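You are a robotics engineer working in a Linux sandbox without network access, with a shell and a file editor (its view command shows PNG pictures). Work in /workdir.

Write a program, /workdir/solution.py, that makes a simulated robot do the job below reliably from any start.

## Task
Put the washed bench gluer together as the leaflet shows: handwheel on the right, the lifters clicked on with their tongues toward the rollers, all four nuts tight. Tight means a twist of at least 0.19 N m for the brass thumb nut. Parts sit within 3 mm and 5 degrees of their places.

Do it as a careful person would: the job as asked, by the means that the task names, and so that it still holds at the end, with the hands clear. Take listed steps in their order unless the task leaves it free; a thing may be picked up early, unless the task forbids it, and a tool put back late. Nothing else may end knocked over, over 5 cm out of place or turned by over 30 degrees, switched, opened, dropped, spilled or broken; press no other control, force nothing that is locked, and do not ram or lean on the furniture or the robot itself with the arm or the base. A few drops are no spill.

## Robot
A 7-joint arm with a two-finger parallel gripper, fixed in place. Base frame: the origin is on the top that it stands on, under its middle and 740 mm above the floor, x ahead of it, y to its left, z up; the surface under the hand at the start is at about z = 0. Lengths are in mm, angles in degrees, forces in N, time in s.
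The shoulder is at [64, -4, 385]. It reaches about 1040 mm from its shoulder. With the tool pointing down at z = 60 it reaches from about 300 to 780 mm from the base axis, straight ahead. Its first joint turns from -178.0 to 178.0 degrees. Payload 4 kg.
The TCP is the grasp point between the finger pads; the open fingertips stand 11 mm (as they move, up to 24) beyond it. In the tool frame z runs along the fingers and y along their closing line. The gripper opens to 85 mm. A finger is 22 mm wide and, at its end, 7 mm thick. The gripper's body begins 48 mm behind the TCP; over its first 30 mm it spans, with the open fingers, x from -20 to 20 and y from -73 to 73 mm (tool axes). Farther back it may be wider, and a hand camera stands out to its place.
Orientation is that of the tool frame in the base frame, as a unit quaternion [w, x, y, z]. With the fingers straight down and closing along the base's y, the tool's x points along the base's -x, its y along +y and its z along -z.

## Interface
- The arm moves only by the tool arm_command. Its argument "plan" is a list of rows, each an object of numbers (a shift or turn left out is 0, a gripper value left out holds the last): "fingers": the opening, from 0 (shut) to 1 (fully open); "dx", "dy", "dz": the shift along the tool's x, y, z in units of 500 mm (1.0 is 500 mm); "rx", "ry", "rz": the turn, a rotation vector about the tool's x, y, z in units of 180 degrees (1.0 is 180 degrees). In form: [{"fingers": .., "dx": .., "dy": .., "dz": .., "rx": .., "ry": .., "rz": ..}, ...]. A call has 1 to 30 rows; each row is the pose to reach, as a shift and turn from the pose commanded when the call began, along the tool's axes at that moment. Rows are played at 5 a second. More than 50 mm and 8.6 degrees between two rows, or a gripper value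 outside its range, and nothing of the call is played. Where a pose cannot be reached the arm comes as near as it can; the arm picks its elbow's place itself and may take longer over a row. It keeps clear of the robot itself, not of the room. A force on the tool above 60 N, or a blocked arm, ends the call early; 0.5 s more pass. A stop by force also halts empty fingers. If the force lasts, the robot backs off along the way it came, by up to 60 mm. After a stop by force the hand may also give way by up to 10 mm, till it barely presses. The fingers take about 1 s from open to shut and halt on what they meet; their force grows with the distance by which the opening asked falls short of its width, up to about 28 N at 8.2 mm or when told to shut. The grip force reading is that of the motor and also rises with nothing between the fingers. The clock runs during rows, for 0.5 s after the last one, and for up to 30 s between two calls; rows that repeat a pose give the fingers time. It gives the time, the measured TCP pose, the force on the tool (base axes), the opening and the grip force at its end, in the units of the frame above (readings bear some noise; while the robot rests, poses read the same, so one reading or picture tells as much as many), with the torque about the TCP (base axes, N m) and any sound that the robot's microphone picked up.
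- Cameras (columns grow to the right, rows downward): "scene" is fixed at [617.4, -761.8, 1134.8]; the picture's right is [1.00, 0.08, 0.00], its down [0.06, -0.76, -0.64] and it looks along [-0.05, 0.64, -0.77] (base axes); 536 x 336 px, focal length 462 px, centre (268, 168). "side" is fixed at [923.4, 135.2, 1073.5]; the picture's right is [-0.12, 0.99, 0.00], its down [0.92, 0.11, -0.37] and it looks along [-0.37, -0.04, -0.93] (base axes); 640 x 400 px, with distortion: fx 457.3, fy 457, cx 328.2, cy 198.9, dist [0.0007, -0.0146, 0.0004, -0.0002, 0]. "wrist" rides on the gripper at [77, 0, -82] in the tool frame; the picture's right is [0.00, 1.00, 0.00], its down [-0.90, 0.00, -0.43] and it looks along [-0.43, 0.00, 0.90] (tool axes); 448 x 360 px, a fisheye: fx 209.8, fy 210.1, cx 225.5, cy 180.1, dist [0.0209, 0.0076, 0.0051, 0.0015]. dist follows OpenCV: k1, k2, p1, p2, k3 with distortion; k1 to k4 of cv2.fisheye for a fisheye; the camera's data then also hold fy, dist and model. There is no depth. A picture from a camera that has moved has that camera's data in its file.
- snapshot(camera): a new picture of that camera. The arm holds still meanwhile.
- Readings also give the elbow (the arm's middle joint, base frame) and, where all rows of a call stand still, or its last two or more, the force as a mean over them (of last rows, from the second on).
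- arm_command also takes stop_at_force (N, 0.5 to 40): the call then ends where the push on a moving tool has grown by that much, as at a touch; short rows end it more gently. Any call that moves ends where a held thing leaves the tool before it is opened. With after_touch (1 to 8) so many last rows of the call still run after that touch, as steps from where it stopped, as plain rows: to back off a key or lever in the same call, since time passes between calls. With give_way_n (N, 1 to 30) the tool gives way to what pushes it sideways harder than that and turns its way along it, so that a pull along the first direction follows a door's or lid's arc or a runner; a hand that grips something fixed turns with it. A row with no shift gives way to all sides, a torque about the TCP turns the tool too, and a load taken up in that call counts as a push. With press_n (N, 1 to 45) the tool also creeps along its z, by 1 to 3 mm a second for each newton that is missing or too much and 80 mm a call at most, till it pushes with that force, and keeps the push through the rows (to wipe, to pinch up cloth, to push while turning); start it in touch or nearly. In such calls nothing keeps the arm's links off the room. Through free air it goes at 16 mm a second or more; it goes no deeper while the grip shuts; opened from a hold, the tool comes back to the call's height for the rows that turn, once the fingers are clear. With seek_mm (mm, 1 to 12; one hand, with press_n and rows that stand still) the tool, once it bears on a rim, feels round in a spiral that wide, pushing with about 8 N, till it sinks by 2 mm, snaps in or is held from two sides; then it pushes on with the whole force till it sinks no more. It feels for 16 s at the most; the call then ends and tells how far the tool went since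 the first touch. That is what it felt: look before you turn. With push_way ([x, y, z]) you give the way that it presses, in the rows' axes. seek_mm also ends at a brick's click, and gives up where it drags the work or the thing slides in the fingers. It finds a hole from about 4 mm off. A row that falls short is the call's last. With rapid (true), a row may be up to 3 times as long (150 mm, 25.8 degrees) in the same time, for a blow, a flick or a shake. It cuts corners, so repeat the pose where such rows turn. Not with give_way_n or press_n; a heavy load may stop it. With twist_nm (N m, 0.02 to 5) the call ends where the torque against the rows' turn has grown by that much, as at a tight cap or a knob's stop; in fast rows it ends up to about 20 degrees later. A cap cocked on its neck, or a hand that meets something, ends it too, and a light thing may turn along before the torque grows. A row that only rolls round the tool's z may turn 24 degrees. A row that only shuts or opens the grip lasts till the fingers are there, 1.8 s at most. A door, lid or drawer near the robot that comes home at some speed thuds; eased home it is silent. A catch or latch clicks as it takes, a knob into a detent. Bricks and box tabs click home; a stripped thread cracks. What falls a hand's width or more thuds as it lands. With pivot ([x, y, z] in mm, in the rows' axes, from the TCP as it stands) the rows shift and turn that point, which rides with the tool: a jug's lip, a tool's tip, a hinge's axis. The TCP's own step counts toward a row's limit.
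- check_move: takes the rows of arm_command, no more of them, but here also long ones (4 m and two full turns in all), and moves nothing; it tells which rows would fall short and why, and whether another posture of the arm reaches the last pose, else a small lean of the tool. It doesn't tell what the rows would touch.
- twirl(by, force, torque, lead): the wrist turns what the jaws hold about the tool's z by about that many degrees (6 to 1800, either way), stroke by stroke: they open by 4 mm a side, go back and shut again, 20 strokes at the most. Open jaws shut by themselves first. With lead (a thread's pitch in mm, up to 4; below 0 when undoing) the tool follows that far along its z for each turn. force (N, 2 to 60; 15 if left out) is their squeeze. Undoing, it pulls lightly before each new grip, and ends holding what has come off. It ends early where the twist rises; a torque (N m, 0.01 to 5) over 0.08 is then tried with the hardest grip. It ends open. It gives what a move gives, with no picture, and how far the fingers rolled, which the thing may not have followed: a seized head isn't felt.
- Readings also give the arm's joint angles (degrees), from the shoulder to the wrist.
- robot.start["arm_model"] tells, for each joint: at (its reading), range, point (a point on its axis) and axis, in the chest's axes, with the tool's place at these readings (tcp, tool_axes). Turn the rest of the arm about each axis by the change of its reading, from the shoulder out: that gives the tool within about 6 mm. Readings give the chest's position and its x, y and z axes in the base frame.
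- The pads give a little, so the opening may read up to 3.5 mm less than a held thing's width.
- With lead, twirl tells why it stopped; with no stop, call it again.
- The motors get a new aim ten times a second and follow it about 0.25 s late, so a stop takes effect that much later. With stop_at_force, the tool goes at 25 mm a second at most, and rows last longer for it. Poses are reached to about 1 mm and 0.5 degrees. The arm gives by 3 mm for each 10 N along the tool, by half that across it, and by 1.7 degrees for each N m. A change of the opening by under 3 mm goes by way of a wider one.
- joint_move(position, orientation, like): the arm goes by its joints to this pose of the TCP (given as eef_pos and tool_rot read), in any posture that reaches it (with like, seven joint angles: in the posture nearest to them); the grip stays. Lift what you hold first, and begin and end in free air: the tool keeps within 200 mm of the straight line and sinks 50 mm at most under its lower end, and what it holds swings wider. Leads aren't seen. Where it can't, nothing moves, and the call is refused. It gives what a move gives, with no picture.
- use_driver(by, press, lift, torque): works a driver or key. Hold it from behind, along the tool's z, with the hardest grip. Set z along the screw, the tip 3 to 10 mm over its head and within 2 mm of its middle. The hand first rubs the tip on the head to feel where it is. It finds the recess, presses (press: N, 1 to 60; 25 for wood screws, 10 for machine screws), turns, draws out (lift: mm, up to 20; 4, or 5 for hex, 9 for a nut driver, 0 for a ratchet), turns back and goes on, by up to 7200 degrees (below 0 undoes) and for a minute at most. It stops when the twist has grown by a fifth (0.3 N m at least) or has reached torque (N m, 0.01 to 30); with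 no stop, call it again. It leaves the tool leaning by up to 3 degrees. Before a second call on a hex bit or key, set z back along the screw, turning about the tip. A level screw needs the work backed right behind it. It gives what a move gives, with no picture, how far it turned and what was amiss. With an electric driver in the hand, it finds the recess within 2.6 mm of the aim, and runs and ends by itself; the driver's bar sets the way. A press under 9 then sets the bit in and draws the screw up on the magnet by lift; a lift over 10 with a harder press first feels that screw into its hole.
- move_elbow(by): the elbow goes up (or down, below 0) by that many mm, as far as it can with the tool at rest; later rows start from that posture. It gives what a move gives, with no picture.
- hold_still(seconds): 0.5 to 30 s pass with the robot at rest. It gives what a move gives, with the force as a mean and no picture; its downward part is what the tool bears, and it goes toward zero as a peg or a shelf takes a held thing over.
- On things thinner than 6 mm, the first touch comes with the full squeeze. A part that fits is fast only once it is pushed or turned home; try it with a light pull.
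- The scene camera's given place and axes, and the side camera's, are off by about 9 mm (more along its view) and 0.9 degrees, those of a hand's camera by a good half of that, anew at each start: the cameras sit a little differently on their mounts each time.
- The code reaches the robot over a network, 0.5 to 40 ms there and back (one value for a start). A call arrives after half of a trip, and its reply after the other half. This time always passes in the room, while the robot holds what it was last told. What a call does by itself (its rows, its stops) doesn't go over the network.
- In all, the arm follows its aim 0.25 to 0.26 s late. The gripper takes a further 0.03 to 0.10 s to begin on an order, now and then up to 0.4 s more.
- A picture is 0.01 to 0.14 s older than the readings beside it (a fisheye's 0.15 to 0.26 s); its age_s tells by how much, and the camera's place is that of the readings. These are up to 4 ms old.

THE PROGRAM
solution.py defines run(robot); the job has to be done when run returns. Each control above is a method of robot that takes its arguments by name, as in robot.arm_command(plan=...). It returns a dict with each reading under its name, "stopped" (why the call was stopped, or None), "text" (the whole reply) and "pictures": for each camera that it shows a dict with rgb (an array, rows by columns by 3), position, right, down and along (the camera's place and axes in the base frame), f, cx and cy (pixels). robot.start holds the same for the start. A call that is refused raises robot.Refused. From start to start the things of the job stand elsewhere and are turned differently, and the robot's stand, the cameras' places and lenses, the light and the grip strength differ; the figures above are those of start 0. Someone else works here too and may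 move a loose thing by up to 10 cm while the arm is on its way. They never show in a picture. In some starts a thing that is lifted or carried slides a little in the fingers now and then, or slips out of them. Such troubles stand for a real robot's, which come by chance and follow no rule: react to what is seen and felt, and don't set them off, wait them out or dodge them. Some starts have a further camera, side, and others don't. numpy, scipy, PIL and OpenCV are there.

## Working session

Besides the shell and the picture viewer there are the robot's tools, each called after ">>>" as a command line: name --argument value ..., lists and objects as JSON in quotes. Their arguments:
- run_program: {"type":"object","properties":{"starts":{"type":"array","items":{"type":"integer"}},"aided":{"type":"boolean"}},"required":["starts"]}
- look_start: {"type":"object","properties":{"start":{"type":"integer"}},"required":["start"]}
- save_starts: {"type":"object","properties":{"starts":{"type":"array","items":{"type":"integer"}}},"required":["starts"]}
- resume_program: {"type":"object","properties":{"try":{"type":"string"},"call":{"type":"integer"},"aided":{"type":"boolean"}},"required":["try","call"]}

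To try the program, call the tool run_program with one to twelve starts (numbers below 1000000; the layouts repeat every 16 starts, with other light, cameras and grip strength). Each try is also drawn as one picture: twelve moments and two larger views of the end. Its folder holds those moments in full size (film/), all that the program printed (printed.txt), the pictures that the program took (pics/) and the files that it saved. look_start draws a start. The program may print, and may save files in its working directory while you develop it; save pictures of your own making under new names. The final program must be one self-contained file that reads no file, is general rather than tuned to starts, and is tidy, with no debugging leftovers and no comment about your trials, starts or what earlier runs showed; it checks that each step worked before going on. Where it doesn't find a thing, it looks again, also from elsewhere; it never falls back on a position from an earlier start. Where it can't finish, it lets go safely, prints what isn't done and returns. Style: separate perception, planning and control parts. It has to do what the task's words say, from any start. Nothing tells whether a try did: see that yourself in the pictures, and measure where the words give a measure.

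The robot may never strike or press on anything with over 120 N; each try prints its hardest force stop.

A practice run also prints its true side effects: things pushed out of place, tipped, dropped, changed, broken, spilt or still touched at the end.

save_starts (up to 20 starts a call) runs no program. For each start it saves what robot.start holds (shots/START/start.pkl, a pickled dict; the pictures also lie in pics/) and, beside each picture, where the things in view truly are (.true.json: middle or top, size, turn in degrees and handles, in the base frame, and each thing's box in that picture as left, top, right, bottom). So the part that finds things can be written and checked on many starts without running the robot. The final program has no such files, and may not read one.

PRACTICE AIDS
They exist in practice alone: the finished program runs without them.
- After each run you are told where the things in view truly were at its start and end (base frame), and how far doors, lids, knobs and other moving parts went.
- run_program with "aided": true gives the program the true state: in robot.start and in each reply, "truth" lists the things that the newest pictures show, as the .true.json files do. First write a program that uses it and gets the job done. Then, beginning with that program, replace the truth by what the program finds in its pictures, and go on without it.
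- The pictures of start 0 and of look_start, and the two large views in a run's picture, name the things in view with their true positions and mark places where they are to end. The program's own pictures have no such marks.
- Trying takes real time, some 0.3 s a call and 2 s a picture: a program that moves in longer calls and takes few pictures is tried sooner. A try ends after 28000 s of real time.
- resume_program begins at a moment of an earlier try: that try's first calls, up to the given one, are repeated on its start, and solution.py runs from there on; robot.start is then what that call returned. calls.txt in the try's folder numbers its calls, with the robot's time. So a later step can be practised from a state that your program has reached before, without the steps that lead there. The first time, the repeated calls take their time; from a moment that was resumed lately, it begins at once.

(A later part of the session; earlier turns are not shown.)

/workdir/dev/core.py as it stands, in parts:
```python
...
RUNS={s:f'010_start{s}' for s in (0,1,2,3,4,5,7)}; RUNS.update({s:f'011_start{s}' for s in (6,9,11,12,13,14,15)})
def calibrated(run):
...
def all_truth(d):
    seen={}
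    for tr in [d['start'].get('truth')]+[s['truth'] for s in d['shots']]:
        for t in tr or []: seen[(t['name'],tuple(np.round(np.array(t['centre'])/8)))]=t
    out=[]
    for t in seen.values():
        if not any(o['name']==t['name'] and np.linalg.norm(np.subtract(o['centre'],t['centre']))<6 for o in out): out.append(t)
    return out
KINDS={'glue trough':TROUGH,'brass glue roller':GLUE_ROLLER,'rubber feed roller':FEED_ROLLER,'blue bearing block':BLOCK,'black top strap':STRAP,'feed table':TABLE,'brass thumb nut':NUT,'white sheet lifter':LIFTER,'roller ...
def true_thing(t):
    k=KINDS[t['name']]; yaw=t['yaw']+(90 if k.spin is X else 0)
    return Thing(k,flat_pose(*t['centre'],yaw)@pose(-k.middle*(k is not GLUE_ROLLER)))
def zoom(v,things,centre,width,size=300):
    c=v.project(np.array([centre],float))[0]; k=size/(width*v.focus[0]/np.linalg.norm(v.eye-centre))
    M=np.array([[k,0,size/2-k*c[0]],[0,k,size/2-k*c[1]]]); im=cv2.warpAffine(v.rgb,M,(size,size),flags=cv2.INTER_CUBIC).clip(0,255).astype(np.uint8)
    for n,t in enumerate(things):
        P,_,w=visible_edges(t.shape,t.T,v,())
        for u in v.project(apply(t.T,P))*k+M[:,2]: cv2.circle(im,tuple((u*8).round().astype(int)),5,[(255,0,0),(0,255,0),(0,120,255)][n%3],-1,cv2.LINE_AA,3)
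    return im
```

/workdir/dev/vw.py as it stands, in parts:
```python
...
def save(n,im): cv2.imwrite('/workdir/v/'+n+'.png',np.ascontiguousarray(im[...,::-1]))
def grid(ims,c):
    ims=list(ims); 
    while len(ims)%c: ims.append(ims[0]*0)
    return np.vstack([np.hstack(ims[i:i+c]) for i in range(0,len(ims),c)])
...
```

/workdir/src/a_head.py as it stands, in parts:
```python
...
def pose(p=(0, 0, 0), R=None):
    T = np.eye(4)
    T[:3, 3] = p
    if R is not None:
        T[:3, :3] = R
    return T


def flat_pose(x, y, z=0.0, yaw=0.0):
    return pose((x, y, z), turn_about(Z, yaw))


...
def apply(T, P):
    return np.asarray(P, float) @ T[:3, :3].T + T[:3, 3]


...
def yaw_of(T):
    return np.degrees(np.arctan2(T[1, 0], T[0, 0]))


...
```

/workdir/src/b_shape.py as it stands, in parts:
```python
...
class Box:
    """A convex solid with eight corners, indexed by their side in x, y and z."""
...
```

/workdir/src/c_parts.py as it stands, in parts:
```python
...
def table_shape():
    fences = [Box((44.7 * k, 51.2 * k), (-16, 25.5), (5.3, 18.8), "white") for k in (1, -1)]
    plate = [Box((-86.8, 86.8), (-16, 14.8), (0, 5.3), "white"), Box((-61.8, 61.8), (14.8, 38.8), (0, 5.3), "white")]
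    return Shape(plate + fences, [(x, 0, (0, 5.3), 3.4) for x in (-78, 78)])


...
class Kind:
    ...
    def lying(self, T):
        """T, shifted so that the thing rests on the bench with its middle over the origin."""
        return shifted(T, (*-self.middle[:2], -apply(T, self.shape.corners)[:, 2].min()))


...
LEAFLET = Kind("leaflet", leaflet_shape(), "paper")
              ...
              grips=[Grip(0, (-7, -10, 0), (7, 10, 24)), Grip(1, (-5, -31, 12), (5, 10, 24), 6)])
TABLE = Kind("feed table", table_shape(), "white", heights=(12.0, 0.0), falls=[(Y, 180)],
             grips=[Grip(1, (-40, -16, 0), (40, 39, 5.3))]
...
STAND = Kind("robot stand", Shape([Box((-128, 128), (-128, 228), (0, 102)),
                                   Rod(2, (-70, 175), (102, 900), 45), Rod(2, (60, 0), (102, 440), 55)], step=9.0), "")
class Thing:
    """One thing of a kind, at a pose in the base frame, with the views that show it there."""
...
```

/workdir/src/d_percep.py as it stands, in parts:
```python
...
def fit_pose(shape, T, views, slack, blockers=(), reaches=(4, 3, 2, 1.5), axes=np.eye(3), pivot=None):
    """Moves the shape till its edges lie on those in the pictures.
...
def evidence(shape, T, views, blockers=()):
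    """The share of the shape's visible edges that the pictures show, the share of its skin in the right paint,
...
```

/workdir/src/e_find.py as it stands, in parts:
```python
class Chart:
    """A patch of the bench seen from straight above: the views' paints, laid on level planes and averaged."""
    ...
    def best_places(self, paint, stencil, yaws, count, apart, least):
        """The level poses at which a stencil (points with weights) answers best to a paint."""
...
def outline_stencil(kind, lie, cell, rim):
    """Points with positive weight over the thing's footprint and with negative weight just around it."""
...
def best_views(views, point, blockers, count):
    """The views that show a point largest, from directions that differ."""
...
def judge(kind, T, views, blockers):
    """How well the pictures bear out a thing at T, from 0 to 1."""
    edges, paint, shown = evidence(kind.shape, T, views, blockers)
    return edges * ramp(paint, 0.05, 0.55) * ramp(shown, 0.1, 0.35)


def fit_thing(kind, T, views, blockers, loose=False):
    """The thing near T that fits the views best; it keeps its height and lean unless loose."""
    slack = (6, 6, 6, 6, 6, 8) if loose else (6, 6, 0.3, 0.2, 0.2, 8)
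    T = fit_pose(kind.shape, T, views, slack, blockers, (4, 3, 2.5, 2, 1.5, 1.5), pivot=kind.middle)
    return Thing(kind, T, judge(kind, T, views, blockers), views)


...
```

View /workdir/v/a.png

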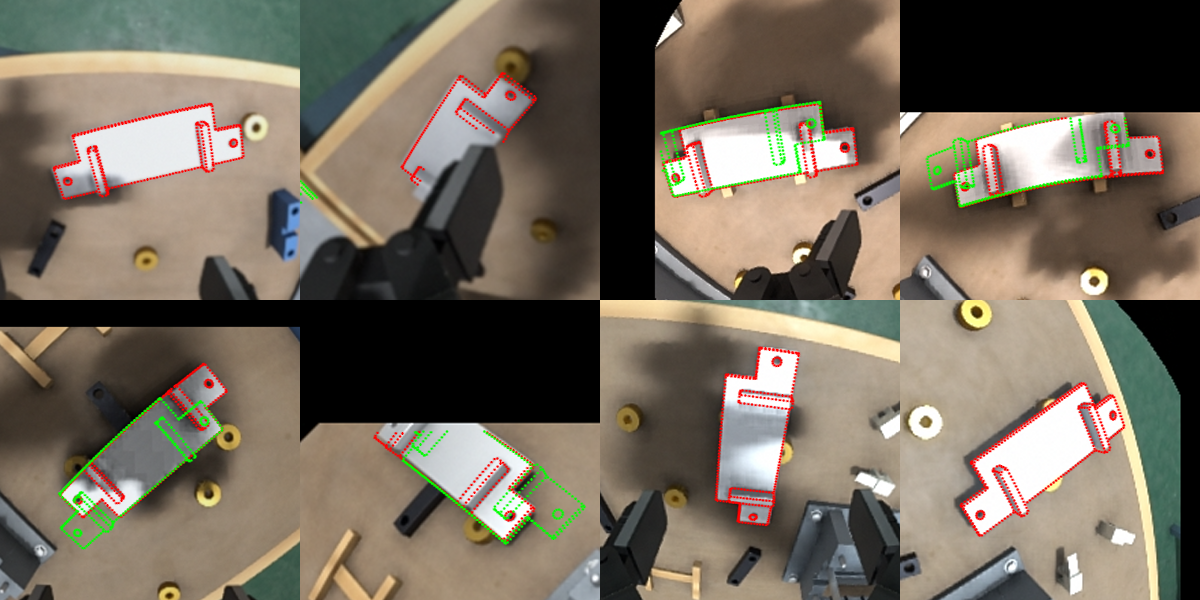

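```bash
cd /workdir && python - <<'EOF'
import re
p='src/e_find.py'; s=open(p).read()
i=s.index('def fit_thing(')
s=s[:i]+'''def fit_thing(kind, starts, views, blockers):
    """The thing that fits the views best near one of these poses; it keeps its height and lean if that will do."""
    def best_fit(poses, slack):
        fits = [fit_pose(kind.shape, T, views, slack, blockers, (4, 3, 2.5, 2, 1.5, 1.5), pivot=kind.middle)
                for T in poses]
        return sorted((Thing(kind, T, judge(kind, T, views, blockers), views) for T in fits), key=lambda t: -t.score)
    level = best_fit(starts, (6, 6, 0.3, 0.2, 0.2, 8))
    if 0.12 < level[0].score < 0.75:
        freed = best_fit([t.T for t in level[:2]], (6, 6, 6, 6, 6, 8))[0]
        if freed.score > level[0].score + 0.08 and apply(freed.T, kind.shape.corners)[:, 2].min() > -2.5:
            return freed
    return level[0]


@functools.lru_cache(maxsize=None)
def stencil_for(kind, lie, cell):
    return outline_stencil(kind, kind.lies[lie], cell, 7.0)


def candidates(kind, chart, blockers, lies):
    """Things of a kind that the chart and its views may show, in the given ways of lying."""
    length = np.ptp(kind.shape.corners[:, :2], axis=0).max()
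    for lie in lies:
        turns = (0,) if lie == 0 and kind.turns_alike else (0, 180)
        steps = 1 if kind.spin is Z and lie == 0 else int(np.clip(length / 5, 12, 30))
        yaws = np.arange(steps * len(turns)) * 180 / steps
        stencil = stencil_for(kind, lie, chart.cell)
        for place in chart.best_places(kind.paint, stencil, yaws, kind.count + 3, 0.5 * length, 0.15):
            views = best_views(chart.views, apply(place, kind.shape.high[2] * Z), blockers, 3)
            starts = [place @ flat_pose(0, 0, z - kind.heights[0], yaw) @ kind.lies[lie]
                      for yaw in turns for z in (kind.heights if lie == 0 else kind.heights[:1])]
            if views:
                yield fit_thing(kind, starts, views, blockers)
'''
open(p,'w').write(s)
p='src/c_parts.py'; s=open(p).read()
s=s.replace('''    fences = [Box((44.7 * k, 51.2 * k), (-16, 25.5), (5.3, 18.8), "white") for k in (1, -1)]
    plate = [Box((-86.8, 86.8), (-16, 14.8), (0, 5.3), "white"), Box((-61.8, 61.8), (14.8, 38.8), (0, 5.3), "white")]''','''    fences = [Box((44.7 * k, 51.2 * k), (-16, 25.5), (5.3, 18.8)) for k in (1, -1)]
    plate = [Box((-86.8, 86.8), (-16, 14.8), (0, 5.3)), Box((-61.8, 61.8), (14.8, 38.8), (0, 5.3))]''')
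s=s.replace('table_shape(), "white"','table_shape(), "grey"')
open(p,'w').write(s)
EOF
cd dev; (python t6.py 0 1 2 3 4 5 7 > /tmp/a.txt &  python t6.py 6 9 11 12 13 14 15 > /tmp/b.txt; wait); cat /tmp/a.txt /tmp/b.txt
```

```text
0 rest: 0.64 /0.46 | rest: MISS /0.34 | trough: 0.79 /0.27 | roller: 0.81(e6 a-0) /0.12 | lifter: 0.85 0.81 0.60 /0.36 | table: 0.66 /0.38 | block: 0.74 0.51 /0.24 | roller: 0.76 /0.07 | strap: 0.68 0.30 /0.33 | nut: 0.76 0.69 0.79 0.63 /0.32 11.1
1 rest: 0.66 /0.28 | rest: 0.85 /0.30 | trough: 0.76 /0.28 | roller: 0.79(e6 a-0) /0.18 | lifter: 0.82 0.78 0.82 /0.00 | table: 0.92 /0.37 | block: 0.87 0.91 /0.31 | roller: 0.82 /0.04 | strap: 0.87 0.87 /0.38 | nut: 0.90 0.89 0.87 0.88 /0.37 8.4
2 rest: 0.50 /0.26 | rest: MISS /0.35 | trough: 0.60 /0.28 | roller: 0.69(e5 a0) /0.23 | lifter: 0.78 0.83 0.83 /0.24 | table: 0.85 /0.32 | block: 0.86 0.52(e7 a-1) /0.27 | roller: 0.68 /0.07 | strap: 0.74 0.55 /0.48 | nut: 0.86 0.75 0.88 0.90 /0.19 8.9
3 rest: MISS /0.33 | rest: 0.79 /0.28 | trough: 0.66 /0.26 | roller: 0.74(e6 a0) /0.10 | lifter: 0.73 0.80 0.81 /0.30 | table: MISS /0.29 | block: 0.81 0.88 /0.33 | roller: 0.66 /0.07 | strap: 0.89 0.78 /0.38 | nut: 0.42 0.80 0.80 0.89 /0.19 8.8
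4 rest: MISS /0.42 | rest: MISS /0.28 | trough: 0.73 /0.36 | roller: MISS /0.59 | lifter: 0.48(e5 a176) 0.84 0.83 /0.31 | table: 0.76 /0.40 | block: 0.92 0.89 /0.36 | roller: 0.60 /0.14 | strap: 0.50 0.69 /0.42 | nut: 0.90 0.92 0.91 0.92 /0.33 8.5
5 rest: 0.64 /0.34 | rest: 0.71 /0.28 | trough: 0.80 /0.32 | roller: 0.80(e6 a0) /0.09 | lifter: 0.86 0.81(e4 a1) 0.77 /0.42 | table: 0.77 /0.42 | block: 0.83 0.80 /0.19 | roller: 0.70 /0.00 | strap: 0.25(e9 a-0) 0.88 /0.68 | nut: 0.88 0.90 0.70 0.73 /0.22 8.3
7 rest: 0.65 /0.22 | rest: MISS /0.28 | trough: 0.77 /0.31 | roller: 0.81(e6 a1) /0.09 | lifter: 0.87 0.83 0.85 /0.31 | table: 0.73 /0.30 | block: 0.83 0.85 /0.21 | roller: 0.67(e3 a-1) /0.00 | strap: 0.44 0.56 /0.45 | nut: 0.87 0.87(e3 a0) 0.91 0.74 /0.27 9.0
6 rest: 0.66(e5 a0) /0.47 | rest: 0.76 /0.36 | trough: 0.69(e4 a0) /0.38 | roller: 0.71(e8 a0) /0.16 | lifter: 0.81(e5 a0) 0.77(e5 a1) 0.70(e4 a0) /0.35 | table: 0.67(e4 a1) /0.37 | block: 0.85(e5 a1) 0.67(e5 a0) /0.29 | roller: 0.78(e5 a1) /0.06 | strap: 0.75(e5 a1) 0.58(e5 a1) /0.50 | nut: 0.81(e5 a0) 0.82(e5 a0) 0.93(e4 a0) 0.78(e5 a0) /0.22 10.1
9 rest: 0.79 /0.15 | rest: 0.83 /0.32 | trough: 0.48(e3 a5) /0.52 | roller: 0.84(e6 a-0) /0.18 | lifter: 0.87 0.83 0.84 /0.22 | table: 0.64(e5 a-0) /0.32 | block: 0.91 0.33(e6 a-12) /0.40 | roller: 0.86 /0.09 | strap: 0.84 0.67 /0.38 | nut: 0.88 0.90 0.91 0.89 /0.26 8.1
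11 rest: 0.60 /0.36 | rest: 0.80 /0.24 | trough: 0.67 /0.31 | roller: MISS /0.52 | lifter: 0.79 0.79 0.79 /0.07 | table: 0.83 /0.34 | block: 0.92 0.84 /0.23 | roller: 0.73(e3 a0) /0.13 | strap: 0.87 0.85 /0.32 | nut: 0.93 0.88 0.94 0.88 /0.27 8.1
12 rest: 0.69 /0.33 | rest: 0.72 /0.25 | trough: 0.76 /0.28 | roller: 0.75(e5 a0) /0.17 | lifter: 0.88 0.84 0.79 /0.41 | table: 0.84 /0.32 | block: 0.87 0.50 /0.32 | roller: 0.82 /0.07 | strap: 0.88 0.57 /0.44 | nut: 0.81 0.83 0.78 /0.24 7.4
13 rest: 0.73 /0.32 | rest: 0.78 /0.30 | trough: 0.61(e4 a-1) /0.32 | roller: 0.77(e5 a0) /0.17 | lifter: 0.74 0.78 0.73 /0.44 | table: 0.84 /0.34 | block: 0.88 MISS /0.26 | roller: 0.85 /0.08 | strap: 0.83 MISS /0.47 | nut: 0.84 0.91 0.84 0.90 /0.27 7.7
14 rest: 0.75 /0.37 | rest: MISS /0.40 | trough: 0.78(e5 a-0) /0.35 | roller: 0.74(e6 a0) /0.13 | lifter: 0.89 0.81 0.81 /0.37 | table: 0.77 /0.40 | block: 0.90 0.86 /0.24 | roller: 0.76 /0.07 | strap: 0.84 0.84(e3 a1) /0.36 | nut: 0.87 0.79 0.83 0.90 /0.22 8.6
15 rest: 0.73 /0.53 | rest: 0.73 /0.34 | trough: 0.87 /0.33 | roller: 0.79(e6 a0) /0.15 | lifter: 0.80 0.85 0.84 /0.26 | table: 0.85 /0.51 | block: 0.74 0.71 /0.32 | roller: 0.77 /0.09 | strap: 0.72 0.93 /0.37 | nut: 0.44 0.81 0.81 MISS /0.28 7.6
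```

```bash
cd /workdir/dev && cat > t7.py <<'EOF'
from core import *
ims=[]
for a in sys.argv[1:]:
    s,kn,*n=a.split(':'); s=int(s); K=globals()[kn]
    d,V,F,mount,offset=calibrated(RUNS[s]); t0=time.time()
    TT=[true_thing(t) for t in all_truth(d) if t['name'] in KINDS]
    blockers=[F,Thing(STAND,np.eye(4))]+[t for t in TT if t.kind is LEAFLET]
    chart=Chart(V,F.T@pose((0,-30,0)),(620,330),2.5,blockers)
    t=[t for t in TT if t.kind is K][int(n[0]) if n else 0]
    C=list(candidates(K,chart,blockers,[0]))
    c=min(C,key=lambda c:np.linalg.norm(c.middle-t.middle))
    vs=best_views(V,t.middle+10*Z,blockers,3)
    print(s,t.middle,yaw_of(t.T),'cand',c.middle,round(yaw_of(c.T)),round(c.score,2),np.round(evidence(K.shape,c.T,vs,blockers),2),np.round(evidence(K.shape,t.T,vs,blockers),2),[round(k.score,2) for k in C])
    ims+=[zoom(v,[t,c],t.middle,max(120,2.6*K.shape.radius),300) for v in (vs*2)[:2]]
save('a',grid(ims,4))
EOF
python t7.py 3:TABLE 4:GLUE_ROLLER 11:GLUE_ROLLER 4:LIFTER 5:STRAP 9:TROUGH
```

```text
3 [327. 205.  10.] -31.0 cand [139.   389.24   9.4 ] 45 0.19 [0.19 0.57 1.  ] [0.63 0.99 1.  ] [np.float64(0.21), np.float64(0.17), np.float64(0.29), np.float64(0.19)]
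4 [291. -12.  25.] 41.0 cand [278.47 -22.76  24.79] 41 0.59 [0.59 0.74 1.  ] [0.54 0.79 1.  ] [np.float64(0.59), np.float64(0.16), np.float64(0.1), np.float64(0.1)]
11 [710. 239.  25.] 162.0 cand [723.9  233.57  24.94] -18 0.52 [0.58 0.81 1.  ] [0.4  0.75 1.  ] [np.float64(0.52), np.float64(0.2), np.float64(0.09), np.float64(0.04)]
4 [578. -46.  12.] 111.0 cand [580.37 -50.6   12.05] -73 0.48 [0.48 0.66 1.  ] [0.66 0.61 1.  ] [np.float64(0.48), np.float64(0.83), np.float64(0.84), np.float64(0.25), np.float64(0.31), np.float64(0.12)]
5 [677. 354.   6.] 42.0 cand [671.91 361.29   5.84] 42 0.25 [0.35 0.4  1.  ] [0.38 0.37 1.  ] [np.float64(0.88), np.float64(0.43), np.float64(0.25), np.float64(0.68), np.float64(0.26)]
9 [629. 456.  14.] -29.000000000000004 cand [631.02 458.08  13.71] -24 0.48 [0.48 0.85 1.  ] [0.55 0.87 1.  ] [np.float64(0.27), np.float64(0.52), np.float64(0.42), np.float64(0.48)]
```

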